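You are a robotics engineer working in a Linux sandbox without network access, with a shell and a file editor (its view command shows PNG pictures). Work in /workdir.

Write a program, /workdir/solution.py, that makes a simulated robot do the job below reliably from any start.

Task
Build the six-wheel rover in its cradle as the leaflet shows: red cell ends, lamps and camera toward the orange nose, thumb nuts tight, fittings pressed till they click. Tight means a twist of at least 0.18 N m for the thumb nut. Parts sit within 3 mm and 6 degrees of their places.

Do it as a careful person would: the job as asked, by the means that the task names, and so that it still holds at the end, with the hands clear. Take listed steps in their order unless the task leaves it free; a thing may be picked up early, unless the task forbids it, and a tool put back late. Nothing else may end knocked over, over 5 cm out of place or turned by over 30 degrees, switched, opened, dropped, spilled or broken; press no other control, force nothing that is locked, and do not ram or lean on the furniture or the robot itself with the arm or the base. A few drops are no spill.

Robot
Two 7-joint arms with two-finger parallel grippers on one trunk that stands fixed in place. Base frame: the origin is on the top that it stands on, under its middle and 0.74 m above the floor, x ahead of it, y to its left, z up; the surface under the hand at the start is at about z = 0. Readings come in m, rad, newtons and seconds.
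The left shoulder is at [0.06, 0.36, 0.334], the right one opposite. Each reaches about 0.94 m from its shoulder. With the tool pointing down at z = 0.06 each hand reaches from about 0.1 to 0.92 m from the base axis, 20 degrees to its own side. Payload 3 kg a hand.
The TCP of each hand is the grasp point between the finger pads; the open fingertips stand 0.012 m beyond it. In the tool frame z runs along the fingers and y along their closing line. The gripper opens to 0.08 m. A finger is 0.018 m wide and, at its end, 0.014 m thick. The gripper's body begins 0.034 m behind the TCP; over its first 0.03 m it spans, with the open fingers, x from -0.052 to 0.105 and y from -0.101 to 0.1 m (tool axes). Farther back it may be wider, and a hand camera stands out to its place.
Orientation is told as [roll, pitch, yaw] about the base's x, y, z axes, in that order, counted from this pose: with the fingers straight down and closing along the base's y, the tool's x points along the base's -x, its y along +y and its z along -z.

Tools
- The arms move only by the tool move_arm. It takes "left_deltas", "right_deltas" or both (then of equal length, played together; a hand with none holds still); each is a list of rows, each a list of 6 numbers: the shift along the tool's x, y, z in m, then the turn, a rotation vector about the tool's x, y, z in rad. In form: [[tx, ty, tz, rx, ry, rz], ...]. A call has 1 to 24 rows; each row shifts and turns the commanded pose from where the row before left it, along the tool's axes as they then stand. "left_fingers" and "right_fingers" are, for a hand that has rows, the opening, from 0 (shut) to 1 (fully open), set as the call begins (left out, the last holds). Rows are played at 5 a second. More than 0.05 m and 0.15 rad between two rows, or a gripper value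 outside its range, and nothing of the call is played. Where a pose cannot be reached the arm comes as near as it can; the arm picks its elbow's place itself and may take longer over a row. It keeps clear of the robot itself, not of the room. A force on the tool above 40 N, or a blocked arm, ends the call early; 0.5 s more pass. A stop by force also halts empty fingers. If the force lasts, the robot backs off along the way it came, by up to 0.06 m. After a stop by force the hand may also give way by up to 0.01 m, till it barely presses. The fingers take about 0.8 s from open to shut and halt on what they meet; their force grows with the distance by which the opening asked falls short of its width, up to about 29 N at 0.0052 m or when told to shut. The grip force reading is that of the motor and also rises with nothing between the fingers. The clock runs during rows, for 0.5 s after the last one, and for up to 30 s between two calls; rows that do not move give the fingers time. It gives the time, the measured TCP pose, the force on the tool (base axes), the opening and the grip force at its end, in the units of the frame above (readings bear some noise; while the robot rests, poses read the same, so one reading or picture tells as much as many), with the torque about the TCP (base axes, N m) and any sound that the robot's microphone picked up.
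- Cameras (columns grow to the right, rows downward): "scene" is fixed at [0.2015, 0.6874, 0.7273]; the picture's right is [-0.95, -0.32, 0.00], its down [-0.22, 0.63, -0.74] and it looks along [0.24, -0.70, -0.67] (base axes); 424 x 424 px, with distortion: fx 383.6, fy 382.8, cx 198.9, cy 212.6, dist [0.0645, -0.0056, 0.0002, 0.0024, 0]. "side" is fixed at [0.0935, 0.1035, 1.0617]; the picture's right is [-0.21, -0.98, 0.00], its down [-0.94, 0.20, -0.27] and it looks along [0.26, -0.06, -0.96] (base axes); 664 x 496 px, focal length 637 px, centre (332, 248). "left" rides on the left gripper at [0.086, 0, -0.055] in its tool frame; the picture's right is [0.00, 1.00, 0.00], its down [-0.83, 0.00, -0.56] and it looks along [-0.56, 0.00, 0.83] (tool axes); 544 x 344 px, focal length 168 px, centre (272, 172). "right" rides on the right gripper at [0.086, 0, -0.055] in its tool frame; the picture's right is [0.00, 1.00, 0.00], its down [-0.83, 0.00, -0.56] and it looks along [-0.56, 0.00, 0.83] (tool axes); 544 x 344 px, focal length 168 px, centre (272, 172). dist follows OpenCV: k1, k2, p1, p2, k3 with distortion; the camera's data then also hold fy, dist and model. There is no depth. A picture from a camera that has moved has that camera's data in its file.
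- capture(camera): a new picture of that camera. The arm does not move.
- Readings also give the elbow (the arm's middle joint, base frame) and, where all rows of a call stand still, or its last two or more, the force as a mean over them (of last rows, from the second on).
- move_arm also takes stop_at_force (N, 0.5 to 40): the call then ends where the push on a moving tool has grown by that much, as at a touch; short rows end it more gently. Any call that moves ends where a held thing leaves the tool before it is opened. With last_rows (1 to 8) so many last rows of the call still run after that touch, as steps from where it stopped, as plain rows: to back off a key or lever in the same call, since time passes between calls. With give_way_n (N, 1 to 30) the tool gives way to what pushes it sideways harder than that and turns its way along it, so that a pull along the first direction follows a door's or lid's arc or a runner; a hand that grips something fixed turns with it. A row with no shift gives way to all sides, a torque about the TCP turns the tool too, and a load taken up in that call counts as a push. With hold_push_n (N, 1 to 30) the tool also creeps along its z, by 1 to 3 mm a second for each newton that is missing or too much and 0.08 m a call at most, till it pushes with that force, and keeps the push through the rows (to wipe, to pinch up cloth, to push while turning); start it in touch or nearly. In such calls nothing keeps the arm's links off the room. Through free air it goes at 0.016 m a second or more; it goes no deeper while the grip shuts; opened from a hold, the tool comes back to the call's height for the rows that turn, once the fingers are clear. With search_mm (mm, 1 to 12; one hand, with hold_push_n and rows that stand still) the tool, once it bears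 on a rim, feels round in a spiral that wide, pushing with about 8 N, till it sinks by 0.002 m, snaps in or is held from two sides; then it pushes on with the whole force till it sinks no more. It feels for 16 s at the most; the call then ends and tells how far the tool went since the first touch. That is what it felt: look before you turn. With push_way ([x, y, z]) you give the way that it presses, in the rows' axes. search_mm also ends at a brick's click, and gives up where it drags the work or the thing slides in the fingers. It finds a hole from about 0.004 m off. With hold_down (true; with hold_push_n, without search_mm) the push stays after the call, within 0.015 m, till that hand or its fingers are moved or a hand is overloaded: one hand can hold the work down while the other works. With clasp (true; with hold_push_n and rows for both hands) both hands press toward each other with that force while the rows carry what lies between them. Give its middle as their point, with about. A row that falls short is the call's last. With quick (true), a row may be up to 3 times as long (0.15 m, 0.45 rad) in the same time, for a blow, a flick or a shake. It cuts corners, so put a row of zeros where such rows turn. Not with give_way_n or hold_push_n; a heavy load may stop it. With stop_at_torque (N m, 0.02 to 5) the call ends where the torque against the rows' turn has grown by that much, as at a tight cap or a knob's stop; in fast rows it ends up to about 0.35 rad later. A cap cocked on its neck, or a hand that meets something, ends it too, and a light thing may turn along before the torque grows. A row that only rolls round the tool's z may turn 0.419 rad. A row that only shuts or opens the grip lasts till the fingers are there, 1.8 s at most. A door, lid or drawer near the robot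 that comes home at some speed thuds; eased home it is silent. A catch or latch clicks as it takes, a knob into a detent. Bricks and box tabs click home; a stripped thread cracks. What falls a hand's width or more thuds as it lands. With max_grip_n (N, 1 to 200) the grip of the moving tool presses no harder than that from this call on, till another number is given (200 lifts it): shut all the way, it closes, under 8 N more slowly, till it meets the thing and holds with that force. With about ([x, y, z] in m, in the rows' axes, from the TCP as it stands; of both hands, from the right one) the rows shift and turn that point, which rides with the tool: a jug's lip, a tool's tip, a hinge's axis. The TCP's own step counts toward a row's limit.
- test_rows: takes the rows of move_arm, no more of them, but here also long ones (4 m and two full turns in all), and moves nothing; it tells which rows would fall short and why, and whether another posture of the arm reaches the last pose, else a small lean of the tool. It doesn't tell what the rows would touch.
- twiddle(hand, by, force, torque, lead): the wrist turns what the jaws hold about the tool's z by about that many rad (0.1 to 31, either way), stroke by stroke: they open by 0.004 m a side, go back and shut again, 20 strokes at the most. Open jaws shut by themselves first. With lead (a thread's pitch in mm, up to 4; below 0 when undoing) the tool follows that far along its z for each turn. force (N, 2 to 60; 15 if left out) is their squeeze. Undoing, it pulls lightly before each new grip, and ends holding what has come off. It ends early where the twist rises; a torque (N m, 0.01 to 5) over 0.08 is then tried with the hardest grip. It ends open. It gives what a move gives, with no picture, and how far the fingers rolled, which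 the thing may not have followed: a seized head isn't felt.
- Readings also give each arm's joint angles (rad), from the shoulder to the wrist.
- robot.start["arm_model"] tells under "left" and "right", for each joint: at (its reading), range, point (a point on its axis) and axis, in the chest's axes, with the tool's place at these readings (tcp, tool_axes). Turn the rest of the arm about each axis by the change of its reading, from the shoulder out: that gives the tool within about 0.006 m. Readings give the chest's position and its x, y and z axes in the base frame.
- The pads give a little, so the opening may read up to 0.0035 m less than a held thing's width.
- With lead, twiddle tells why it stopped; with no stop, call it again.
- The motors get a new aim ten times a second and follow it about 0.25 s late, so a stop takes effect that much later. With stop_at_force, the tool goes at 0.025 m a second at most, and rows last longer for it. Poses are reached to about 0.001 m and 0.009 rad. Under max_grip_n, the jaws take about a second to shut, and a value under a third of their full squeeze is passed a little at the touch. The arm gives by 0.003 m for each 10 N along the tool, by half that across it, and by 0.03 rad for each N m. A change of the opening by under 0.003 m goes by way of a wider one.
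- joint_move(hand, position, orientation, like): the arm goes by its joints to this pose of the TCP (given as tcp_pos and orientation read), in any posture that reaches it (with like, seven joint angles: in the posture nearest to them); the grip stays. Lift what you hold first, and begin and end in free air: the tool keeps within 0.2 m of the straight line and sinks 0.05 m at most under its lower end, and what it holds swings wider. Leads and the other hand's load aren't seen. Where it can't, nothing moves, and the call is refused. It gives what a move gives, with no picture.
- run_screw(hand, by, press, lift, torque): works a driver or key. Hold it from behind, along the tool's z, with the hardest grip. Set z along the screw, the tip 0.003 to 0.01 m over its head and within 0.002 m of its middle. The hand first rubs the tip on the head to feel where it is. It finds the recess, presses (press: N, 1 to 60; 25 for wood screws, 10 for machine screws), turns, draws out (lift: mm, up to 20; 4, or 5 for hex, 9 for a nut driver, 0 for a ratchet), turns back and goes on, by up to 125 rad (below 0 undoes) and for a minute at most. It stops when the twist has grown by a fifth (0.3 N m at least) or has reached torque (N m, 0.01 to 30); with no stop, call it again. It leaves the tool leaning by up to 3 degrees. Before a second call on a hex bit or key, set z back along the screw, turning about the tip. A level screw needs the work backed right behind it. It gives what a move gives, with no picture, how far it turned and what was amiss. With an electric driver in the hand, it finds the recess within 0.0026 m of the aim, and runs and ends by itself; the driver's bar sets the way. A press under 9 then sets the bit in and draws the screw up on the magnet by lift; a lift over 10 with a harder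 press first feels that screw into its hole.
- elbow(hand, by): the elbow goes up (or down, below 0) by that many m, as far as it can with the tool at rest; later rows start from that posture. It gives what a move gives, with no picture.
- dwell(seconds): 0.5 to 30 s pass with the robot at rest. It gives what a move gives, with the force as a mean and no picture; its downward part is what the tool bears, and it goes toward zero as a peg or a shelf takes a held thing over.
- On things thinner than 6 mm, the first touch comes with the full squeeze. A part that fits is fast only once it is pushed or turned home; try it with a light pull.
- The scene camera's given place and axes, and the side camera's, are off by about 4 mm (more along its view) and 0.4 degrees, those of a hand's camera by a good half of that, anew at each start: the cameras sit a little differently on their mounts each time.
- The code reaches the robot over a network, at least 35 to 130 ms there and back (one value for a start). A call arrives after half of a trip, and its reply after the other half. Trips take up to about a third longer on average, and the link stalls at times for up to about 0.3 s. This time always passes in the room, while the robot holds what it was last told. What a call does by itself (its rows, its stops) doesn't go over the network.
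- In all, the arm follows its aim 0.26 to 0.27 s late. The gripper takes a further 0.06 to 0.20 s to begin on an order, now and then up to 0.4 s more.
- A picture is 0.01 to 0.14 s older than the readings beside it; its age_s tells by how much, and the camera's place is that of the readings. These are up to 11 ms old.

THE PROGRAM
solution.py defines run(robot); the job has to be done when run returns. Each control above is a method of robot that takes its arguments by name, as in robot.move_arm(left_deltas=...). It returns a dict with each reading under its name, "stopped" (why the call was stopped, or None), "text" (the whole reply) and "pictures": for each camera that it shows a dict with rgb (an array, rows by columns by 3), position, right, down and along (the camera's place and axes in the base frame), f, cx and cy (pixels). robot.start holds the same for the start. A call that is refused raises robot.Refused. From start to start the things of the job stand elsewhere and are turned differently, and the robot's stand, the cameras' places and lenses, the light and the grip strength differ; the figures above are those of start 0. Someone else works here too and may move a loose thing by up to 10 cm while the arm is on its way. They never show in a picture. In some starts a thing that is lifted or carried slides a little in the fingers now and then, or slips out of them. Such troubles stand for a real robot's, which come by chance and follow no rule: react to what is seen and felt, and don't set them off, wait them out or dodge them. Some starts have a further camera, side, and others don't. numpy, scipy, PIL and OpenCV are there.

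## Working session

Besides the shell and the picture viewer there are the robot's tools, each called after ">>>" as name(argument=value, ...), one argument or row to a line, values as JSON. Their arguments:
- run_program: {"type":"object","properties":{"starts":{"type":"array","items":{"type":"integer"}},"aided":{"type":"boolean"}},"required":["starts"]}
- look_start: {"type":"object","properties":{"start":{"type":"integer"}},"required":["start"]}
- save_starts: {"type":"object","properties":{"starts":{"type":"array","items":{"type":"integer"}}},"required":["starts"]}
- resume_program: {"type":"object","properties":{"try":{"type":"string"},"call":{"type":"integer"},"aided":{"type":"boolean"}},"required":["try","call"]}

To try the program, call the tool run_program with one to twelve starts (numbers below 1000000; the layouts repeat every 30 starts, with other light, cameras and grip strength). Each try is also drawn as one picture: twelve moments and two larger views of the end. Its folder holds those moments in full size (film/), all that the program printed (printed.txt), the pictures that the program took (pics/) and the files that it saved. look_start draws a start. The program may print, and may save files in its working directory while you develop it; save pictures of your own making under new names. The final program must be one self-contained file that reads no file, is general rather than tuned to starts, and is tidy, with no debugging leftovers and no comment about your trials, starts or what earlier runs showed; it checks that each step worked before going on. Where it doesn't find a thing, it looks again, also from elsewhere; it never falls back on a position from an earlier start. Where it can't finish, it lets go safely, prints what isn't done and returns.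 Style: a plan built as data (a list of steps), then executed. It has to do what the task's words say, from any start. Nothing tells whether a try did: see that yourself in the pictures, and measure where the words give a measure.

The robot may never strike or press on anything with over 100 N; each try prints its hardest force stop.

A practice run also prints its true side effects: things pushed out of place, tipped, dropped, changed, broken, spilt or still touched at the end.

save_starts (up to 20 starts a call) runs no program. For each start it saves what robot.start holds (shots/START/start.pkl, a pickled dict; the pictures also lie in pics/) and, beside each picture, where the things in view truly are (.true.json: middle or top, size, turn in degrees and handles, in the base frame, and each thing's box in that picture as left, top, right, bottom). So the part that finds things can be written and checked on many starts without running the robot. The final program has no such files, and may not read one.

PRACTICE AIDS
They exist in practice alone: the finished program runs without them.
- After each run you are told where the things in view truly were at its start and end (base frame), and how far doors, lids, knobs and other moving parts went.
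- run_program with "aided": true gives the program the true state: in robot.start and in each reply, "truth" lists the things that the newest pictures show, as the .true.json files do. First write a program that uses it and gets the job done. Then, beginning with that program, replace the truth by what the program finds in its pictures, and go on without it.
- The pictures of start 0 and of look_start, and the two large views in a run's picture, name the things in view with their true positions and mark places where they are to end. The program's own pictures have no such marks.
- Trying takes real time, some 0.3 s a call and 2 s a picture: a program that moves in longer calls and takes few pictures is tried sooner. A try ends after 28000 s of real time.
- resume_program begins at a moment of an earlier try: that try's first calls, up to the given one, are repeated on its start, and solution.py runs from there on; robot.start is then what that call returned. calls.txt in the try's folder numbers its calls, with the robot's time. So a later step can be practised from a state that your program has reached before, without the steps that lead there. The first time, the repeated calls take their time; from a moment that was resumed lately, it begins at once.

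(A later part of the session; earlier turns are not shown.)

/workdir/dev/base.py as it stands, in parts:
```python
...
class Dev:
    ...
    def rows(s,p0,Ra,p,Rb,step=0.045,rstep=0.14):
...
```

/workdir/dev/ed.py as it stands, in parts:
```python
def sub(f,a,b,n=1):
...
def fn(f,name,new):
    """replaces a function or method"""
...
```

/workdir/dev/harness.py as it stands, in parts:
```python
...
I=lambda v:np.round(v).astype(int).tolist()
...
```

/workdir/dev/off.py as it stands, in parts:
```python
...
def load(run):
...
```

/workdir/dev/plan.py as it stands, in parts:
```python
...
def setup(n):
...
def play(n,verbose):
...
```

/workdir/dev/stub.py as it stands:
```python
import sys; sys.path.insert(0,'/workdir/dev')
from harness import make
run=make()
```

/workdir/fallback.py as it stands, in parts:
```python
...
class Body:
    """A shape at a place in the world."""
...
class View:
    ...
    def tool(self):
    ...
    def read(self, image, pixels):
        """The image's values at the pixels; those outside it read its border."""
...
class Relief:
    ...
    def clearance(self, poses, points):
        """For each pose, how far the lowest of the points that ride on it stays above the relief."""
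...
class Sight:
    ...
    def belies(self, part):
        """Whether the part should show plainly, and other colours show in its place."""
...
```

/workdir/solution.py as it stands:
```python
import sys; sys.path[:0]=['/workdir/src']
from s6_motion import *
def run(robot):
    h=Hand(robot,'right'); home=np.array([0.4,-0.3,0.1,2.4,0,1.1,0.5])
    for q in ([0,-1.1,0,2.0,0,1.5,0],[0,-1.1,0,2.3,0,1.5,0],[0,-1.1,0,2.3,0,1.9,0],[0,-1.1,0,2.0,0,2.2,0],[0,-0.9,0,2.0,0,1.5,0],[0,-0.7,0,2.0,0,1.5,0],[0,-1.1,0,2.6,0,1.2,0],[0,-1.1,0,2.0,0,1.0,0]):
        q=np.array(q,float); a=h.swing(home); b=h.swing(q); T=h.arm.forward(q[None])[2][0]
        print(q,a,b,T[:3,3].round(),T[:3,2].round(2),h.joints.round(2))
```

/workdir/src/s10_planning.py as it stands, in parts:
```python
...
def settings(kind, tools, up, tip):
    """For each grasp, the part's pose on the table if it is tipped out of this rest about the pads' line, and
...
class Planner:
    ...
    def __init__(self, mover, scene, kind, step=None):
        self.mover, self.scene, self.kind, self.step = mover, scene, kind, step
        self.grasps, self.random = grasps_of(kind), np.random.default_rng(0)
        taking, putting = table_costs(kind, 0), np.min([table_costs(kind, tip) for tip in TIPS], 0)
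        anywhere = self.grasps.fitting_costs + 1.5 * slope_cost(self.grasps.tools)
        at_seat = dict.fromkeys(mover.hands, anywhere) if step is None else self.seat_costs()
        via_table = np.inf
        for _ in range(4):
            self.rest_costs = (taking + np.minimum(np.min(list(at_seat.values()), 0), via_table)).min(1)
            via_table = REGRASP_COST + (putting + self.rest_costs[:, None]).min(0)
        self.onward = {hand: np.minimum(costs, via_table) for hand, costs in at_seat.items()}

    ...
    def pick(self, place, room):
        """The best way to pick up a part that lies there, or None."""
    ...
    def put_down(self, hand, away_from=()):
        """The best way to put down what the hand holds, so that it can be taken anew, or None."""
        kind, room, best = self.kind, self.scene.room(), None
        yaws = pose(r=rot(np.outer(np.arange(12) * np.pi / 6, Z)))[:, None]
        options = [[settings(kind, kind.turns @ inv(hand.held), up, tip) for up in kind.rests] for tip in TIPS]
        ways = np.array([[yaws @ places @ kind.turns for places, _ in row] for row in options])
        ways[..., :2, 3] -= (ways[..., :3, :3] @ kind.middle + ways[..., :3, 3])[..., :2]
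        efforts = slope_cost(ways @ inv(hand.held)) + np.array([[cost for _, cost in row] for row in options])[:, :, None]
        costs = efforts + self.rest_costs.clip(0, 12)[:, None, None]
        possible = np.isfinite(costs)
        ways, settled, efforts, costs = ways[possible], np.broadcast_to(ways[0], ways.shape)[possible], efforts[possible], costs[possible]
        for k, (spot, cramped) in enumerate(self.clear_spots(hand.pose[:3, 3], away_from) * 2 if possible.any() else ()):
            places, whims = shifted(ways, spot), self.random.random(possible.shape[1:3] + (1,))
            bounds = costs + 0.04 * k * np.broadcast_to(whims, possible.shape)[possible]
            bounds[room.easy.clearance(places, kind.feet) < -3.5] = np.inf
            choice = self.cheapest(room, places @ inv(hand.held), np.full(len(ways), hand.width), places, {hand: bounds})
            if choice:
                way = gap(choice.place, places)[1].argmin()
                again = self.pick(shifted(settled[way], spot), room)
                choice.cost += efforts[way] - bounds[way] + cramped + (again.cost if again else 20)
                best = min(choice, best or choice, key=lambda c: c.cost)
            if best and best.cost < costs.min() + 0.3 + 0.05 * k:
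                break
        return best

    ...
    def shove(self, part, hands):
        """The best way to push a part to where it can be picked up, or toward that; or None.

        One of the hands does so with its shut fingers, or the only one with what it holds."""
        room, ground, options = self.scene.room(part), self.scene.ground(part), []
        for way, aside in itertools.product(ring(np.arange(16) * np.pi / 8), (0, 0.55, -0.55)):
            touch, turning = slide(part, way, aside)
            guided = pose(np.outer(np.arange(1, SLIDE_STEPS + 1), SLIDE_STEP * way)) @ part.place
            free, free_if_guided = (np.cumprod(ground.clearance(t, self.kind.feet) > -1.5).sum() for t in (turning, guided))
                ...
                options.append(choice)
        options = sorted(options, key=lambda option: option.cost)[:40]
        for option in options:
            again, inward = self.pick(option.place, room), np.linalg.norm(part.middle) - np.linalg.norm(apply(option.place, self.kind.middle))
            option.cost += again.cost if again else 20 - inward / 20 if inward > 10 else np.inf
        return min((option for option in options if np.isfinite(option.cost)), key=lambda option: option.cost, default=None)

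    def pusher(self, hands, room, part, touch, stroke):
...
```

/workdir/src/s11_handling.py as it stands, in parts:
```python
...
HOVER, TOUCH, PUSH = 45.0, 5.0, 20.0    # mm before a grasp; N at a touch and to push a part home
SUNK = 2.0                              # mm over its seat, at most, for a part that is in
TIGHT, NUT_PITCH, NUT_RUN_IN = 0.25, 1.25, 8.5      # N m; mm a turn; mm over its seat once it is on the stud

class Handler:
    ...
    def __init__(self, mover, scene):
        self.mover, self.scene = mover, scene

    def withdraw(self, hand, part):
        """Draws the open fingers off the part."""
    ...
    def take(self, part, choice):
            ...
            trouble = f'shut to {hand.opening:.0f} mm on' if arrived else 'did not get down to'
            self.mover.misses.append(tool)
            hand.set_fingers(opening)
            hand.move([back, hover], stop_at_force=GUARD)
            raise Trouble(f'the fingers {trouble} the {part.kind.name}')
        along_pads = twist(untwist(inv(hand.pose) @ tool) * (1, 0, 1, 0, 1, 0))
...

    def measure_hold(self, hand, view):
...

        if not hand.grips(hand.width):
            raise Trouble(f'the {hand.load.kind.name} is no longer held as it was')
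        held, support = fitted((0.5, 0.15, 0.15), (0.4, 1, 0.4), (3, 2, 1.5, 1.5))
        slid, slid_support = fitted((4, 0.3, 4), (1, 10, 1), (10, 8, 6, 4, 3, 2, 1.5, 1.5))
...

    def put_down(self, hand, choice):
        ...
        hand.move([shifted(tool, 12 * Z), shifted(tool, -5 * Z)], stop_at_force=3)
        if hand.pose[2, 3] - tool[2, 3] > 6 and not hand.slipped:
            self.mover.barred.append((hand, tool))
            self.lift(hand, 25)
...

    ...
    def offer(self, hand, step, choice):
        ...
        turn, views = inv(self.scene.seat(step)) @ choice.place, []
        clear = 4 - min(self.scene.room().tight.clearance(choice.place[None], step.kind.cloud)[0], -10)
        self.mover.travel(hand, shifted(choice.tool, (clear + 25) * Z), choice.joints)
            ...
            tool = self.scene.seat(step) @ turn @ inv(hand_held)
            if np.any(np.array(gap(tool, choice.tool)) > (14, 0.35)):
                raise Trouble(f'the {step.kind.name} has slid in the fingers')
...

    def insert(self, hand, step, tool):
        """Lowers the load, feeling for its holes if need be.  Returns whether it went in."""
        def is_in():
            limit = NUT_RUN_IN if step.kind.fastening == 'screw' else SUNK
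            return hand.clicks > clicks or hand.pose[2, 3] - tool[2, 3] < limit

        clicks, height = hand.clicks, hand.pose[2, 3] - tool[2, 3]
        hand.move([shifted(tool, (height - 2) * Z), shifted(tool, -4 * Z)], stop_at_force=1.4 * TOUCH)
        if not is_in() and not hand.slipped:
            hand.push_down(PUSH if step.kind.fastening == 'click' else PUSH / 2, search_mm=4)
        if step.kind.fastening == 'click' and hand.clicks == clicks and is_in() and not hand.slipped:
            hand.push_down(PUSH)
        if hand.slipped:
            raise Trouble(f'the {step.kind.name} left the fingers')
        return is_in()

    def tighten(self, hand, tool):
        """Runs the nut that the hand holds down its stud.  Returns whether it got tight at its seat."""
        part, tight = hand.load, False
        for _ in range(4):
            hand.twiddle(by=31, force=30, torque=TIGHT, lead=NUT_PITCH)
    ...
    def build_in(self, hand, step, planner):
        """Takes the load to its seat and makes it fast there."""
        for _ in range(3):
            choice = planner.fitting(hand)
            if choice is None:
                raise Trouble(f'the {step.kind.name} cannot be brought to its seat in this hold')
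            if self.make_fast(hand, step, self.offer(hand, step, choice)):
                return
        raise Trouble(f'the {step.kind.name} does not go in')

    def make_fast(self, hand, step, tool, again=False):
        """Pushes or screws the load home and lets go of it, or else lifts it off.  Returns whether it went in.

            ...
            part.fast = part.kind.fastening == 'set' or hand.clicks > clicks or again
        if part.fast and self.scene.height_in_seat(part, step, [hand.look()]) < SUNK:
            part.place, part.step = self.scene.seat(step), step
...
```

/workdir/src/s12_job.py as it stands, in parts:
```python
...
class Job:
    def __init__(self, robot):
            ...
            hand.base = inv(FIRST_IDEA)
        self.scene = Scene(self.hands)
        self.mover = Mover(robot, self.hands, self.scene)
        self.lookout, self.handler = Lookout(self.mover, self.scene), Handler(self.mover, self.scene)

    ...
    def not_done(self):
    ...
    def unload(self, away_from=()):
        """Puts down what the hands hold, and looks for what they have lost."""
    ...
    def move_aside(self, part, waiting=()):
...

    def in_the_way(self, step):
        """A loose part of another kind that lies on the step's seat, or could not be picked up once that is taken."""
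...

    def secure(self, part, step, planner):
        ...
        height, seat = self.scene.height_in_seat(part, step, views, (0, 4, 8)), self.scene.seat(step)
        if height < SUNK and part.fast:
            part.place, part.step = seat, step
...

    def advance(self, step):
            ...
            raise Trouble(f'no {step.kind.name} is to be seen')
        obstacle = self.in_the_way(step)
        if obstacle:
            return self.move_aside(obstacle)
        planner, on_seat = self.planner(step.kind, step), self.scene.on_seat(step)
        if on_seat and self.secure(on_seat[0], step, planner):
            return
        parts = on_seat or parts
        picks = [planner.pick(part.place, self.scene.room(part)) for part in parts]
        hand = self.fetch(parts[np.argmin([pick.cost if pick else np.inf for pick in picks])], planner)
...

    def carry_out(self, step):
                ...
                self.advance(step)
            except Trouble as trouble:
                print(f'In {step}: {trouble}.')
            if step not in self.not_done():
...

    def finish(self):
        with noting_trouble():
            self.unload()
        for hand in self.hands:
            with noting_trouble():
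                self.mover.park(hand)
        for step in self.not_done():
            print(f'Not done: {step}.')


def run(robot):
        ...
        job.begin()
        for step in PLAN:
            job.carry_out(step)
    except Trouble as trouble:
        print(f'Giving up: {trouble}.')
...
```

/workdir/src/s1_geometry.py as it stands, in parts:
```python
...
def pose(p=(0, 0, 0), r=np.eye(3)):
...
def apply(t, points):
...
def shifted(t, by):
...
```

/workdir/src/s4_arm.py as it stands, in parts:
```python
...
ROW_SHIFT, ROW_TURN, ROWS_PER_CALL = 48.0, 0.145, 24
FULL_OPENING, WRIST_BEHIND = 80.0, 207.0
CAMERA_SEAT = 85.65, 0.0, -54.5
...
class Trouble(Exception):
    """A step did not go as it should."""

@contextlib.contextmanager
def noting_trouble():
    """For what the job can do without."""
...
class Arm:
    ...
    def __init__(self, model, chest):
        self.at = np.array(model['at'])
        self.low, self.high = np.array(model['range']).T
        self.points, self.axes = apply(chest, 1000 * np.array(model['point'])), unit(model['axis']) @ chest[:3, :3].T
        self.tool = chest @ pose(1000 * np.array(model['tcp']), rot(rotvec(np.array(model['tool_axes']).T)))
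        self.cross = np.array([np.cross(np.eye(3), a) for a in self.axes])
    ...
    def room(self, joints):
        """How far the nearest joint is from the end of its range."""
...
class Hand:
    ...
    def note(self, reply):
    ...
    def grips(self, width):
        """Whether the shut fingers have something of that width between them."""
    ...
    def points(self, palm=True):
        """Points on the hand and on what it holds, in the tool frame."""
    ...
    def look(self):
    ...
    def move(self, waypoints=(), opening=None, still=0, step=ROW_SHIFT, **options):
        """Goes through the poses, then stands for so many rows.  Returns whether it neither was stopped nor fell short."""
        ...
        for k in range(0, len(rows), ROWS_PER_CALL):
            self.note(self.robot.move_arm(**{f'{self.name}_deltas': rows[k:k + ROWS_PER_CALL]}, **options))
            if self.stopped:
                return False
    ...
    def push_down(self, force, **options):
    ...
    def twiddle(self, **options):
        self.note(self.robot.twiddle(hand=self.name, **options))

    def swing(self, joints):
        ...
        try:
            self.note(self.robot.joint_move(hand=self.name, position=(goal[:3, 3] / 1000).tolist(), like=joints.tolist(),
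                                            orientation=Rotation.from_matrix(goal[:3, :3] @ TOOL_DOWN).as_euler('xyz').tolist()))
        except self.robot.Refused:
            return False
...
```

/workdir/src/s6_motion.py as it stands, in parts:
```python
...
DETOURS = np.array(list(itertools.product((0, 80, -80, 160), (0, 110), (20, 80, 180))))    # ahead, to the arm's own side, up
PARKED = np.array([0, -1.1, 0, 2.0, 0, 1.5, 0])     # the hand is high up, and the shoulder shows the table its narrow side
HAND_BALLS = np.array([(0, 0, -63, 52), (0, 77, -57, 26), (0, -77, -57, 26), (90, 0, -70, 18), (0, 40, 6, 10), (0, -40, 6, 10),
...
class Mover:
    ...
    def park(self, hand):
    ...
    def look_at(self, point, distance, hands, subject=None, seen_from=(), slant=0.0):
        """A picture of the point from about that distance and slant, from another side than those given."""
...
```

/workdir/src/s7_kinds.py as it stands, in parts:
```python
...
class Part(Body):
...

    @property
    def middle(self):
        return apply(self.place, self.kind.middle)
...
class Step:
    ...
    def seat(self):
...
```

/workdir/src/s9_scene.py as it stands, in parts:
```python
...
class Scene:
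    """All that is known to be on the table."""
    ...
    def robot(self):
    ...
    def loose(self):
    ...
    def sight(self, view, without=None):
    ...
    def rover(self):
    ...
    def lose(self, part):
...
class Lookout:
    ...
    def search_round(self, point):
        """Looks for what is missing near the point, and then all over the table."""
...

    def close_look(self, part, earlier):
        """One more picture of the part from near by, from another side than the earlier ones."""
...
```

>>> run_program(
  starts=[0],
)

```text
start 0: the program ran to its end; ended at 19 s after 16 calls; force stops 0; side effects: none; picture: runs/034_start0/film.png
truly, at the start (base frame, m): rover deck middle [0.487, 0.009, 0.036], turned -90.0 degrees; sample canister middle [0.509, -0.293, 0.027], turned 164.0 degrees; green cell middle [0.388, 0.318, 0.019], turned 149.0 degrees; green cell middle [0.17, 0.27, 0.009], turned 127.0 degrees; yellow wheel unit middle [0.566, 0.287, 0.026], turned 148.0 degrees; yellow wheel unit middle [0.313, 0.275, 0.039], turned -90.0 degrees; yellow wheel unit middle [0.226, 0.115, 0.029], turned -84.0 degrees; blue wheel unit middle [0.192, -0.062, 0.026], turned -9.0 degrees; blue wheel unit middle [0.399, -0.195, 0.039], turned -178.0 degrees; blue wheel unit middle [0.218, -0.118, 0.029], turned 89.0 degrees; headlamp bar middle [0.244, -0.345, 0.019], turned 39.0 degrees; rear bumper middle [0.276, 0.18, 0.018], turned -60.0 degrees; thumb nut middle [0.471, 0.34, 0.017], turned -23.0 degrees; thumb nut middle [0.375, 0.229, 0.017], turned -10.0 degrees; camera mast middle [0.5, -0.18, 0.055], turned -90.0 degrees; rover camera middle [0.378, -0.336, 0.021], turned 92.0 degrees
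truly, at the end (base frame, m): rover deck middle [0.487, 0.009, 0.036], turned -90.0 degrees; sample canister middle [0.509, -0.293, 0.027], turned 164.0 degrees; green cell middle [0.388, 0.318, 0.019], turned 149.0 degrees; green cell middle [0.17, 0.27, 0.009], turned 127.0 degrees; yellow wheel unit middle [0.566, 0.287, 0.026], turned 148.0 degrees; yellow wheel unit middle [0.313, 0.275, 0.039], turned -90.0 degrees; yellow wheel unit middle [0.226, 0.115, 0.029], turned -84.0 degrees; blue wheel unit middle [0.192, -0.062, 0.026], turned -9.0 degrees; blue wheel unit middle [0.399, -0.195, 0.039], turned -178.0 degrees; blue wheel unit middle [0.218, -0.118, 0.029], turned 89.0 degrees; headlamp bar middle [0.244, -0.345, 0.019], turned 39.0 degrees; rear bumper middle [0.276, 0.18, 0.018], turned -60.0 degrees; thumb nut middle [0.471, 0.34, 0.017], turned -23.0 degrees; thumb nut middle [0.375, 0.229, 0.017], turned -10.0 degrees; camera mast middle [0.5, -0.18, 0.055], turned -90.0 degrees; rover camera middle [0.378, -0.336, 0.021], turned 92.0 degrees
[ 0.  -1.1  0.   2.   0.   1.5  0. ] True False [ 270. -360.  761.] [ 0.68 -0.   -0.74] [ 0.36 -0.3   0.13  2.41  0.01  1.09  0.49]
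[ 0.  -1.1  0.   2.3  0.   1.5  0. ] True False [ 312. -360.  617.] [ 0.43 -0.   -0.9 ] [ 0.36 -0.3   0.13  2.4   0.01  1.1   0.49]
[ 0.  -1.1  0.   2.3  0.   1.9  0. ] True True [ 240. -360.  564.] [ 0.04  0.   -1.  ] [ 0.  -1.1  0.   2.3 -0.   1.9 -0. ]
[ 0.  -1.1  0.   2.   0.   2.2  0. ] True False [ 162. -360.  651.] [ 0.04  0.   -1.  ] [ 0.38 -0.3   0.12  2.4   0.    1.1   0.5 ]
[ 0.  -0.9  0.   2.   0.   1.5  0. ] True False [ 351. -360.  711.] [ 0.52 -0.   -0.86] [ 0.38 -0.3   0.12  2.4   0.01  1.09  0.49]
[ 0.  -0.7  0.   2.   0.   1.5  0. ] True True [ 420. -360.  645.] [ 0.33 -0.   -0.94] [ 0.  -0.7  0.   2.  -0.   1.5  0. ]
[ 0.  -1.1  0.   2.6  0.   1.2  0. ] True True [ 361. -360.  511.] [ 0.43 -0.   -0.9 ] [ 0.  -1.1  0.   2.6  0.   1.2  0. ]
[ 0.  -1.1  0.   2.   0.   1.   0. ] True False [ 290. -360.  870.] [ 0.95 -0.   -0.32] [ 0.39 -0.3   0.11  2.4   0.    1.1   0.5 ]
```

```bash
cd /workdir && cp dev/stub.py solution.py && cat > /tmp/e2.py <<'E'
import sys; sys.path.insert(0,'/workdir/dev')
from ed import *
sub('s6',"PARKED = np.array([0, -1.1, 0, 2.0, 0, 1.5, 0])","PARKED = np.array([0, -1.1, 0, 2.3, 0, 1.9, 0])")
sub('s4',"""        self.low, self.high = np.array(model['range']).T
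""","""        self.low, self.high = np.array(model['range']).T
        self.high[3] = min(self.high[3], TIGHTEST_ELBOW)
""")
sub('s4',"FULL_OPENING, WRIST_BEHIND = 80.0, 207.0","FULL_OPENING, WRIST_BEHIND, TIGHTEST_ELBOW = 80.0, 207.0, 2.98")
sub('s11',"""SUNK = 2.0                              # mm over its seat, at most, for a part that is in
""","""SEEN_IN, FELT_IN = 2.0, 4.2             # mm over its seat, at most, for a part that is in
FEELING_STEP = 2.5                      # mm a row
""")
sub('s11',"[hand.look()]) < SUNK:","[hand.look()]) < SEEN_IN:")
sub('s12',"height < SUNK and","height < SEEN_IN and")
fn('s11','insert','''
    def insert(self, hand, step, tool):
        """Lowers the load, feeling for its holes if need be.  Returns whether it went in."""
        def height():
            return hand.pose[2, 3] - tool[2, 3]

        def is_in():
            return hand.clicks > clicks or height() < (NUT_RUN_IN if fastening == 'screw' else FELT_IN)

        clicks, fastening, caught_at = hand.clicks, step.kind.fastening, np.inf
        hand.move([shifted(tool, (height() - 2) * Z), shifted(tool, -4 * Z)], step=FEELING_STEP, stop_at_force=1.4 * TOUCH)
        while not is_in() and not hand.slipped and height() < caught_at - 5:
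            caught_at = height()
            hand.push_down(PUSH if fastening == 'click' else PUSH / 2, search_mm=4)
        if fastening == 'click' and hand.clicks == clicks and is_in() and not hand.slipped:
            hand.push_down(PUSH)
        if hand.slipped:
            raise Trouble(f'the {step.kind.name} left the fingers')
        return is_in()
''')
sub('s11',"clear = 4 - min(self.scene.room().tight.clearance(choice.place[None], step.kind.cloud)[0], -10)","clear = 2.5 - min(self.scene.room().easy.clearance(choice.place[None], step.kind.cloud)[0], -11.5)")
sub('s11',"""        if not hand.grips(hand.width):
            raise Trouble(f'the {hand.load.kind.name} is no longer held as it was')
        held, support""","""        held, support""")
sub('s11',"""            if np.any(np.array(gap(tool, choice.tool)) > (14, 0.35)):""","""            if not hand.grips(hand.width) or np.any(np.array(gap(tool, choice.tool)) > (14, 0.35)):""")
sub('s11',"""            self.mover.misses.append(tool)
""","""            self.mover.misses.append(tool)
            if 'out of reach' in hand.text:
                self.mover.barred.append((hand, tool))
""")
sub('s11',"""        self.mover, self.scene = mover, scene
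""","""        self.mover, self.scene = mover, scene
        self.balked = False     # the last try to put a part down ended too high
""")
sub('s11',"""        if hand.pose[2, 3] - tool[2, 3] > 6 and not hand.slipped:
            self.mover.barred""","""        self.balked = hand.pose[2, 3] - tool[2, 3] > 6 and not hand.slipped and not self.balked
        if self.balked:
            self.mover.barred""")
sub('s10',"""        options = [[settings(kind, kind.turns @ inv(hand.held), up, tip) for up in kind.rests] for tip in TIPS]
""","""        ups = [*kind.rests, -hand.held[2, :3]]      # if it can be brought to no rest, it is set down as it hangs
        options = [[settings(kind, kind.turns @ inv(hand.held), up, tip) for up in ups] for tip in TIPS]
""")
sub('s10',"""        costs = efforts + self.rest_costs.clip(0, 12)[:, None, None]
""","""        efforts[:, -1] += 25
        costs = efforts + np.r_[self.rest_costs.clip(0, 12), 0][:, None, None]
""")
sub('s10',"""        via_table = np.inf
""","""        self.seat_is_free, via_table = np.isfinite(list(at_seat.values())).any(), np.inf
""")
fn('s12','in_the_way','''
    def in_the_way(self, step, planner):
        """A loose part that lies on the step's seat, keeps the hands from that, or could not be picked up once it is taken."""
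        built, on_seat = Body(step.kind.shape, self.scene.seat(step)), self.scene.on_seat(step)
        distances = {part: np.linalg.norm((part.middle - built.place[:3, 3])[:2]) for part in self.scene.loose()}
        near = [part for part, distance in distances.items() if distance < 170]
        if not planner.seat_is_free:
            return min(near, key=lambda part: distances[part] - 4 * part.middle[2], default=None)
        for part in near:
            if part.kind is not step.kind:
                if part in on_seat or not self.planner(part.kind).pick(part.place, self.scene.room(part, added=[built])):
                    return part
''')
sub('s12',"""        obstacle = self.in_the_way(step)
        if obstacle:
            return self.move_aside(obstacle)
        planner, on_seat = self.planner(step.kind, step), self.scene.on_seat(step)
""","""        planner, on_seat = self.planner(step.kind, step), self.scene.on_seat(step)
        obstacle = self.in_the_way(step, planner)
        if obstacle:
            return self.move_aside(obstacle)
""")
sub('s12',"""            except Trouble as trouble:
                print(f'In {step}: {trouble}.')""","""            except self.setbacks as trouble:
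                print(f'In {step}: {trouble}.')""")
sub('s12',"""        self.scene = Scene(self.hands)
""","""        self.setbacks = Trouble, robot.Refused, ValueError, IndexError     # the last two: of pictures that show too little
        self.scene = Scene(self.hands)
""")
sub('s12',"""    def finish(self):
        with noting_trouble():
            self.unload()
        for hand in self.hands:
            with noting_trouble():
                self.mover.park(hand)
""","""    def build(self):
        """Carries out the plan, and once more those steps of it that do not hold at the end."""
        for _ in range(3):
            for step in self.not_done():
                self.carry_out(step)
            self.lookout.check_rover()
            if not self.not_done():
                return

    def finish(self):
        """Leaves the hands empty and clear of all."""
        for _ in range(3):
            with noting_trouble():
                self.unload()
        for hand in self.hands * 2:
            with noting_trouble():
                self.mover.park(hand)
""")
sub('s12',"""        for step in PLAN:
            job.carry_out(step)
    except Trouble as trouble:""","""        job.build()
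    except job.setbacks as trouble:""")
sub('s9',"""    def close_look(self, part, earlier):""",'''    def check_rover(self):
        """Looks at the rover from three sides, and searches for the parts that have come off it."""
        views = []
        for _ in range(3):
            with noting_trouble():
                views.append(self.mover.look_at(70 * Z, 260, self.hands, seen_from=[v.eye for v in views], slant=40))
        sights = [self.scene.sight(view) for view in views]
        for part in self.scene.rover()[1:]:
            if sum(sight.belies(part) for sight in sights) > 1:
                self.scene.lose(part)
        if self.scene.missing:
            self.search_round(np.zeros(3))

    def close_look(self, part, earlier):''')
E
python /tmp/e2.py; grep -n "in_the_way\|SUNK" -r dev/*.py src/*.py; cat dev/plan.py
```

```text
dev/e2.py:120:        if part.fast and self.scene.height_in_seat(part, step, [hand.look()]) < SUNK:
dev/e2.py:132:fn('s12','in_the_way','''
dev/e2.py:133:    def in_the_way(self, step):
dev/e2.py:147:        if height < SUNK and part.fast:
src/s11_handling.py:8:SUNK = 2.0                              # mm over its seat, at most, for a part that is in
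src/s11_handling.py:125:            limit = NUT_RUN_IN if step.kind.fastening == 'screw' else SUNK
src/s11_handling.py:173:        if part.fast and self.scene.height_in_seat(part, step, [hand.look()]) < SUNK:
src/s12_job.py:82:    def in_the_way(self, step):
src/s12_job.py:96:        if height < SUNK and part.fast:
src/s12_job.py:115:        obstacle = self.in_the_way(step)
"""plays the plan offline on recorded scenes"""
from ana import *
K={k.name:k for k in CONTENTS}
SN={1:'030_start1',3:'030_start3',5:'027_start5',6:'028_start6',0:'030_start0',2:'030_start2',4:'030_start4',11:'030_start11',14:'030_start14',20:'030_start20'}
for d in sorted(glob.glob('/workdir/runs/0[3-9][2-9]_start*')+glob.glob('/workdir/runs/0[4-9][01]_start*')):
    if glob.glob(d+'/snap_*') and open(d+'/log.txt').read(3)=='#1 ': SN[int(d.split('start')[-1])%30]=os.path.basename(d)
DET={int(f.split('start')[-1][:-4]):f for f in glob.glob('/workdir/v/det_*.pkl')}
ALL=sorted(set(SN)|set(DET))
def setup(n):
    class Rb: start=pickle.load(open(f'/workdir/shots/{n%30}/start.pkl','rb'))
    job=Job(Rb); sc=job.scene; sc.unseen=[]
    for h in job.hands: h.base=inv(station(n))
    if n in SN:
        d='/workdir/runs/'+SN[n]; old=restore(Rb,f"{d}/snap_{min(int(f.split('_')[-1][:-4]) for f in glob.glob(d+'/snap_*'))}.pkl").scene.parts
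        sc.parts=[Part(p.kind.shape,p.place,p.kind) for p in old]
    else: sc.parts=[Part(K[a].shape,T,K[a]) for a,T in pickle.load(open(DET[n],'rb'))]
    sc.missing=[]; return job
def play(n,verbose):
    job=setup(n); sc,mv=job.scene,job.mover; T0=time.time(); line=[]; txt=[]
    Bs=lambda p:I(apply(inv(job.hands[0].base),p.middle)[:2])
    class Fake(Handler):
        def take(s,p,c):
            h=c.hand; h.load,h.held,h.width,h.opening=p,inv(c.tool)@c.place,c.width,c.width; h.reported=inv(h.base)@c.tool; h.joints=c.joints
            txt.append(f'[{p.kind.name if p.kind is not st.kind else ""} {h.name[0]} {Bs(p)} c={c.cost:.1f} t{tl(c.tool):.0f} w={c.width:.0f} s{mv.spare_in_posture(h,c.joints[None])[0]:.0f}]')
        def lift(s,*a): pass
        def put_down(s,h,c): k=h.load.kind; u=c.place[2,:3]; rs=(k.rests@k.turns[:,:3,:3]).reshape(-1,3); r=rs[(rs@u).argmax()]; R=c.place[:3,:3]@rot(np.cross(r,u)/np.sinc(np.arccos((r@u).clip(-1,1))/np.pi)); txt.append("TIP"*int(r@u<0.99)); P=pose(apply(c.place,k.middle)-R@k.middle,R); h.load.place=shifted(P,Z*(apply(c.place,k.cloud)[:,2].min()-apply(P,k.cloud)[:,2].min())); txt.append(f'put {Bs(h.load)} t{tl(c.tool):.0f}'); h.load=None
        def shove(s,p,c): a=Bs(p); p.place=c.place; txt.append(f'SHOVE {p.kind.name} {c.hand.name[0]} {a}->{Bs(p)} c={c.cost:.1f} t{tl(c.tool):.0f}')
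        def build_in(s,h,st,pl): c=pl.fitting(h); txt.append(f'fit {c.cost:.1f} t{tl(c.tool):.0f}'); h.load.place,h.load.step=sc.seat(st),st; h.load=None
    job.handler=Fake(mv,sc); job.lookout.inspect=lambda p:True; job.secure=lambda *a:False
    def nothing(*a): raise Trouble('missing')
    job.lookout.search_table=nothing
    for st in PLAN:
        t=time.time(); txt.clear()
        for k in range(7):
            try: job.advance(st)
            except Trouble as e: txt.append(f'TROUBLE {e}'); k=9; break
            if st not in job.not_done(): break
        if st in job.not_done():
            txt.append('FAILED'); k=9
            for h in job.hands: h.load=None
            p=[p for p in sc.loose() if p.kind is st.kind]; p=p[0] if p else sc.parts.append(Part(st.kind.shape,pose(),st.kind)) or sc.parts[-1]; p.place,p.step=sc.seat(st),st
        s=' '.join(txt); line.append(str(k))
        if verbose or k>2 or "SHOVE" in s or "TIP" in s or max(map(float,re.findall(r'c=([\d.]+)',s)),default=0)>5: print(f' {n} {st.kind.name} {time.time()-t:.0f}s',s)
    print(n,''.join(line),'%.0fs'%(time.time()-T0),flush=True)
if __name__=='__main__':
    for r in map(int,sys.argv[2:] or ALL): play(r,sys.argv[1]=='v')  File "/tmp/e2.py", line 99
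    ""","""    def build(self):
        ^^^^^^^^^^^^^^^^^^^^^^^
SyntaxError: invalid syntax. Perhaps you forgot a comma?
```

```bash
cd /workdir && python - <<'E'
s=open('/tmp/e2.py').read()
s=s.replace('''""","""    def build(self):''','''""",\'\'\'    def build(self):''').replace('''        for hand in self.hands * 2:
            with noting_trouble():
                self.mover.park(hand)
""")''','''        for hand in self.hands * 2:
            with noting_trouble():
                self.mover.park(hand)
\'\'\')''')
open('/tmp/e2.py','w').write(s)
E
python /tmp/e2.py; cd dev; (OMP_NUM_THREADS=1 python plan.py q 0 2 > /tmp/p1.txt 2>&1 &  OMP_NUM_THREADS=1 python plan.py q 20 9 > /tmp/p2.txt 2>&1; wait); cat /tmp/p1.txt /tmp/p2.txt | cut -c1-300
```

```text
Traceback (most recent call last):
  File "/workdir/dev/plan.py", line 46, in <module>
    for r in map(int,sys.argv[2:] or ALL): play(r,sys.argv[1]=='v')
                                           ~~~~^^^^^^^^^^^^^^^^^^^^
  File "/workdir/dev/plan.py", line 19, in play
    job=setup(n); sc,mv=job.scene,job.mover; T0=time.time(); line=[]; txt=[]
  File "/workdir/dev/plan.py", line 11, in setup
    job=Job(Rb); sc=job.scene; sc.unseen=[]
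  File "/workdir/src/s12_job.py", line 16, in __init__
    self.setbacks = Trouble, robot.Refused, ValueError, IndexError     # the last two: of pictures that show too little
                             ^^^^^^^^^^^^^
AttributeError: type object 'Rb' has no attribute 'Refused'
Traceback (most recent call last):
  File "/workdir/dev/plan.py", line 46, in <module>
    for r in map(int,sys.argv[2:] or ALL): play(r,sys.argv[1]=='v')
                                           ~~~~^^^^^^^^^^^^^^^^^^^^
  File "/workdir/dev/plan.py", line 19, in play
    job=setup(n); sc,mv=job.scene,job.mover; T0=time.time(); line=[]; txt=[]
  File "/workdir/dev/plan.py", line 11, in setup
    job=Job(Rb); sc=job.scene; sc.unseen=[]
  File "/workdir/src/s12_job.py", line 16, in __init__
    self.setbacks = Trouble, robot.Refused, ValueError, IndexError     # the last two: of pictures that show too little
                             ^^^^^^^^^^^^^
AttributeError: type object 'Rb' has no attribute 'Refused'
```

```bash
cd /workdir && cat > /tmp/e3.py <<'E'
import sys; sys.path.insert(0,'/workdir/dev')
from ed import *
sub('s12',"""        self.setbacks = Trouble, robot.Refused, ValueError, IndexError     # the last two: of pictures that show too little
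""","")
sub('s12',"self.setbacks","SETBACKS"); sub('s12',"job.setbacks","SETBACKS")
sub('s4','''@contextlib.contextmanager
''','''SETBACKS = Trouble, ValueError, IndexError  # the last two arise where pictures show too little to reckon with


@contextlib.contextmanager
''')
sub('s4',"    except Trouble as trouble:","    except SETBACKS as trouble:")
sub('s4',"""            self.note(self.robot.move_arm(**{f'{self.name}_deltas': rows[k:k + ROWS_PER_CALL]}, **options))
""","""            self.order(self.robot.move_arm, **{f'{self.name}_deltas': rows[k:k + ROWS_PER_CALL]}, **options)
""")
sub('s4',"self.note(self.robot.twiddle(hand=self.name, **options))","self.order(self.robot.twiddle, hand=self.name, **options)")
sub('s4',"""            self.note(self.robot.joint_move(hand=self.name, position=(goal[:3, 3] / 1000).tolist(), like=joints.tolist(),
                                            orientation=Rotation.from_matrix(goal[:3, :3] @ TOOL_DOWN).as_euler('xyz').tolist()))
        except self.robot.Refused:""","""            self.order(self.robot.joint_move, hand=self.name, position=(goal[:3, 3] / 1000).tolist(), like=joints.tolist(),
                       orientation=Rotation.from_matrix(goal[:3, :3] @ TOOL_DOWN).as_euler('xyz').tolist())
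        except Trouble:""")
sub('s4',"""    @property
    def pose(self):""","""    def order(self, control, **options):
        try:
            self.note(control(**options))
        except self.robot.Refused as refusal:
            raise Trouble(f'the robot refused an order ({refusal})') from None

    @property
    def pose(self):""")
E
python /tmp/e3.py; cd dev; (OMP_NUM_THREADS=1 python plan.py q 0 2 > /tmp/p1.txt 2>&1 &  OMP_NUM_THREADS=1 python plan.py q 20 9 > /tmp/p2.txt 2>&1; wait); cat /tmp/p1.txt /tmp/p2.txt | cut -c1-300
```

```text
0 1000000010000000000 15s
 2 cell 8s SHOVE cell r [363, 379]->[369, 331] c=0.6 t33 [ r [369, 331] c=0.2 t3 w=18 s106] fit 0.0 t0
 2 cell 28s [yellow wheel r [214, 296] c=0.4 t9 w=34 s11]  put [131, 92] t0 [mast l [499, -130] c=0.0 t0 w=11 s182] SHOVE cell l [230, 413]->[232, 342] c=2.1 t47  put [503, -196] t0 [ r [232, 342] c=1.0 t7 w=18 s8] fit 0.1 t10
 2 yellow wheel 2s [ l [654, 372] c=6.1 t30 w=18 s182]  put [134, 8] t35 [ r [134, 8] c=3.7 t45 w=18 s30]  put [170, 167] t45 [ r [170, 167] c=1.1 t15 w=18 s24] fit 0.9 t30
 2 lamp bar 2s [ l [232, 33] c=6.5 t29 w=56 s74]  put [176, 53] t30 [ l [176, 53] c=4.2 t20 w=56 s12] TIP put [131, -139] t49 [ l [131, -139] c=0.1 t0 w=56 s17] fit 0.0 t0
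2 1200000212000000000 47s
 20 cell 9s SHOVE cell l [538, 338]->[586, 342] c=3.4 t33 [ l [586, 342] c=2.7 t23 w=64 s182]  put [540, 457] t10 [ l [540, 457] c=0.5 t10 w=18 s162] fit 0.2 t18
 20 yellow wheel 16s [mast l [450, -80] c=0.0 t0 w=11 s182] SHOVE yellow wheel l [171, 424]->[177, 377] c=5.4 t47  put [393, -104] t0 [ r [177, 377] c=3.5 t40 w=18 s1]  put [540, -299] t40 [ r [540, -299] c=0.1 t0 w=34 s155] fit 0.1 t0
 20 canister 2s [ r [138, 37] c=3.5 t16 w=25 s23] TIP put [378, -299] t9 [ r [378, -299] c=1.6 t50 w=25 s104] fit 0.7 t40
20 0200001200000100000 39s
 9 cell 35s [yellow wheel r [313, 397] c=0.6 t2 w=18 s24]  put [161, 155] t0 [mast l [500, -130] c=0.1 t0 w=11 s182] SHOVE cell l [198, 394]->[161, 343] c=20.0 t47  put [485, -142] t0 [yellow wheel r [222, 272] c=1.0 t14 w=57 s21]  put [149, 17] t10 [mast l [485, -142] c=0.0 t0 w=11 s182] SHOVE cell
9 0900001010000000000 43s
```

```bash
cd /workdir && cut -c1-900 /tmp/p2.txt | tail -2
```

```text
 9 cell 35s [yellow wheel r [313, 397] c=0.6 t2 w=18 s24]  put [161, 155] t0 [mast l [500, -130] c=0.1 t0 w=11 s182] SHOVE cell l [198, 394]->[161, 343] c=20.0 t47  put [485, -142] t0 [yellow wheel r [222, 272] c=1.0 t14 w=57 s21]  put [149, 17] t10 [mast l [485, -142] c=0.0 t0 w=11 s182] SHOVE cell l [161, 343]->[137, 302] c=21.1 t47  put [485, -142] t0 [mast l [485, -142] c=0.0 t0 w=11 s182] TROUBLE the cell cannot be got at FAILED
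9 0900001010000000000 43s
```

```bash
cd /workdir/dev && cat > /tmp/w3.py <<'E'
import sys; sys.path.insert(0,'/workdir/dev')
import plan, s4_arm
s4_arm.TIGHTEST_ELBOW=float(sys.argv[1])
plan.PLAN[:]=plan.PLAN[:2]
plan.play(9,True)
job=plan.setup(9)
from harness import *
for p in job.scene.parts:
    b=apply(inv(job.hands[0].base),p.middle)
    if b[1]>200: print(p.kind.name,I(b),(inv(job.hands[0].base)@p.place)[:3,0].round(2))
print(I(inv(job.hands[0].base)[:3,3]))
E
OMP_NUM_THREADS=1 python /tmp/w3.py 3.04 | cut -c1-700
```

```text
 9 cell 2s [ r [268, 154] c=0.5 t4 w=18 s86] fit 0.1 t0
 9 cell 26s [yellow wheel r [313, 397] c=0.6 t2 w=18 s24]  put [161, 155] t0 [mast l [500, -130] c=0.1 t0 w=11 s182] SHOVE cell l [198, 394]->[207, 372] c=19.8 t47  put [485, -142] t0 [yellow wheel r [222, 272] c=1.0 t14 w=57 s21]  put [149, 17] t10 [yellow wheel r [313, 254] c=0.3 t0 w=34 s72]  put [512, 212] t0 [ r [207, 372] c=3.2 t23 w=18 s0]  put [254, 311] t20 [ r [254, 311] c=0.2 t0 w=18 s26] fit 0.0 t0
9 05 27s
yellow wheel [222, 272, 39] [-0.16 -0.98  0.15]
yellow wheel [313, 254, 38] [ 0.  1. -0.]
yellow wheel [313, 397, 39] [ 0.01  1.   -0.01]
cell [198, 394, 14] [0.92 0.36 0.17]
thumb nut [428, 318, 17] [-0.98  0.2   0.01]
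thumb nut [474, 391, 17] [-0.78  0.63  0.01]
bumper [583, 371, 9] [ 0.83  0.56 -0.  ]
whip [495, 272, 49] [0.99 0.17 0.01]
[350, 50, 0]
```

```bash
cd /workdir && cat > /tmp/e4.py <<'E'
import sys; sys.path.insert(0,'/workdir/dev')
from ed import *
sub('s4',"""        self.high[3] = min(self.high[3], TIGHTEST_ELBOW)
""","")
sub('s4',"FULL_OPENING, WRIST_BEHIND, TIGHTEST_ELBOW = 80.0, 207.0, 2.98","FULL_OPENING, WRIST_BEHIND = 80.0, 207.0")
sub('s10',"""        options = sorted(options, key=lambda option: option.cost)[:40]
        for option in options:
            again, inward = self.pick(option.place, room), np.linalg.norm(part.middle) - np.linalg.norm(apply(option.place, self.kind.middle))
            option.cost += again.cost if again else 20 - inward / 20 if inward > 10 else np.inf
        return min((option for option in options if np.isfinite(option.cost)), key=lambda option: option.cost, default=None)
""",'''        options, cleared = sorted(options, key=lambda option: option.cost)[:40], self.scene.room(*self.scene.loose())
        for option in options:
            now = self.pick(option.place, room)
            later, gain = now or self.pick(option.place, cleared), self.remoteness(part.place) - self.remoteness(option.place)
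            option.cost += now.cost if now else 8 + later.cost if later else 25 - gain / 20 if gain > 10 else np.inf
        return min((option for option in options if np.isfinite(option.cost)), key=lambda option: option.cost, default=None)

    def remoteness(self, place):
        """How far a part lies from the middle of the mat, and how near to the foot of an arm."""
        middle = apply(place, self.kind.middle)
        to_foot = min(np.linalg.norm((middle - apply(hand.base, hand.arm.points[0]))[:2]) for hand in self.mover.hands)
        return np.linalg.norm(middle) + 2 * max(0, 220 - to_foot)
''')
E
python /tmp/e4.py; cd dev; (OMP_NUM_THREADS=1 python plan.py q 9 2 > /tmp/p1.txt 2>&1 &  OMP_NUM_THREADS=1 python plan.py q 20 17 > /tmp/p2.txt 2>&1; wait); cat /tmp/p1.txt /tmp/p2.txt | cut -c1-500
```

```text
 9 cell 30s [yellow wheel r [313, 397] c=0.6 t2 w=18 s24]  put [161, 155] t0 [mast l [500, -130] c=0.1 t0 w=11 s182] SHOVE cell l [198, 394]->[207, 372] c=12.1 t47  put [485, -142] t0 [yellow wheel r [222, 272] c=1.0 t14 w=57 s21]  put [149, 17] t10 [yellow wheel r [313, 254] c=0.3 t0 w=34 s72]  put [512, 212] t0 [ r [207, 372] c=3.2 t23 w=18 s0]  put [254, 311] t20 [ r [254, 311] c=0.2 t0 w=18 s26] fit 0.0 t0
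9 0500001010000000000 44s
 2 cell 11s SHOVE cell r [363, 379]->[369, 331] c=0.6 t33 [ r [369, 331] c=0.2 t3 w=18 s106] fit 0.0 t0
 2 cell 31s [yellow wheel r [214, 296] c=0.4 t9 w=34 s11]  put [131, 92] t0 [mast l [499, -130] c=0.0 t0 w=11 s182] SHOVE cell l [230, 413]->[232, 342] c=1.9 t47  put [503, -196] t0 [ r [232, 342] c=1.0 t7 w=18 s8] fit 0.1 t10
 2 yellow wheel 3s [ l [654, 372] c=6.1 t30 w=18 s182]  put [134, 131] t35 [ r [134, 131] c=4.4 t5 w=18 s29]  put [146, 140] t40 [ r [146, 140] c=3.1 t0 w=18 s31]  put [131, -94] t45 [ l [131, -94] c=1.1 t25 w=18 s14] fit 0.5 t20
 2 lamp bar 2s [ l [232, 33] c=6.5 t29 w=56 s74]  put [176, 53] t30 [ l [176, 53] c=4.0 t20 w=56 s12] TIP put [176, 128] t49 [ r [176, 128] c=0.1 t10 w=56 s63] fit 0.1 t10
2 1200000312000000000 55s
 20 cell 10s SHOVE cell l [538, 338]->[528, 335] c=3.3 t33 [ l [528, 335] c=2.9 t20 w=18 s129] fit 0.5 t20
 20 yellow wheel 28s [mast l [450, -80] c=0.0 t0 w=11 s182] SHOVE yellow wheel l [171, 424]->[196, 474] c=23.4 t47  put [393, -104] t0 [mast l [393, -104] c=0.0 t0 w=11 s182] SHOVE yellow wheel l [196, 474]->[229, 463] c=3.1 t47  put [393, -104] t0 [ l [229, 463] c=1.7 t20 w=18 s31] fit 0.6 t20
 20 canister 3s [ r [138, 37] c=3.5 t16 w=25 s23] TIP put [378, -299] t9 [ r [378, -299] c=1.6 t50 w=25 s104] fit 0.7 t40
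20 0100001200000100000 54s
17 0000201000000000000 11s
```

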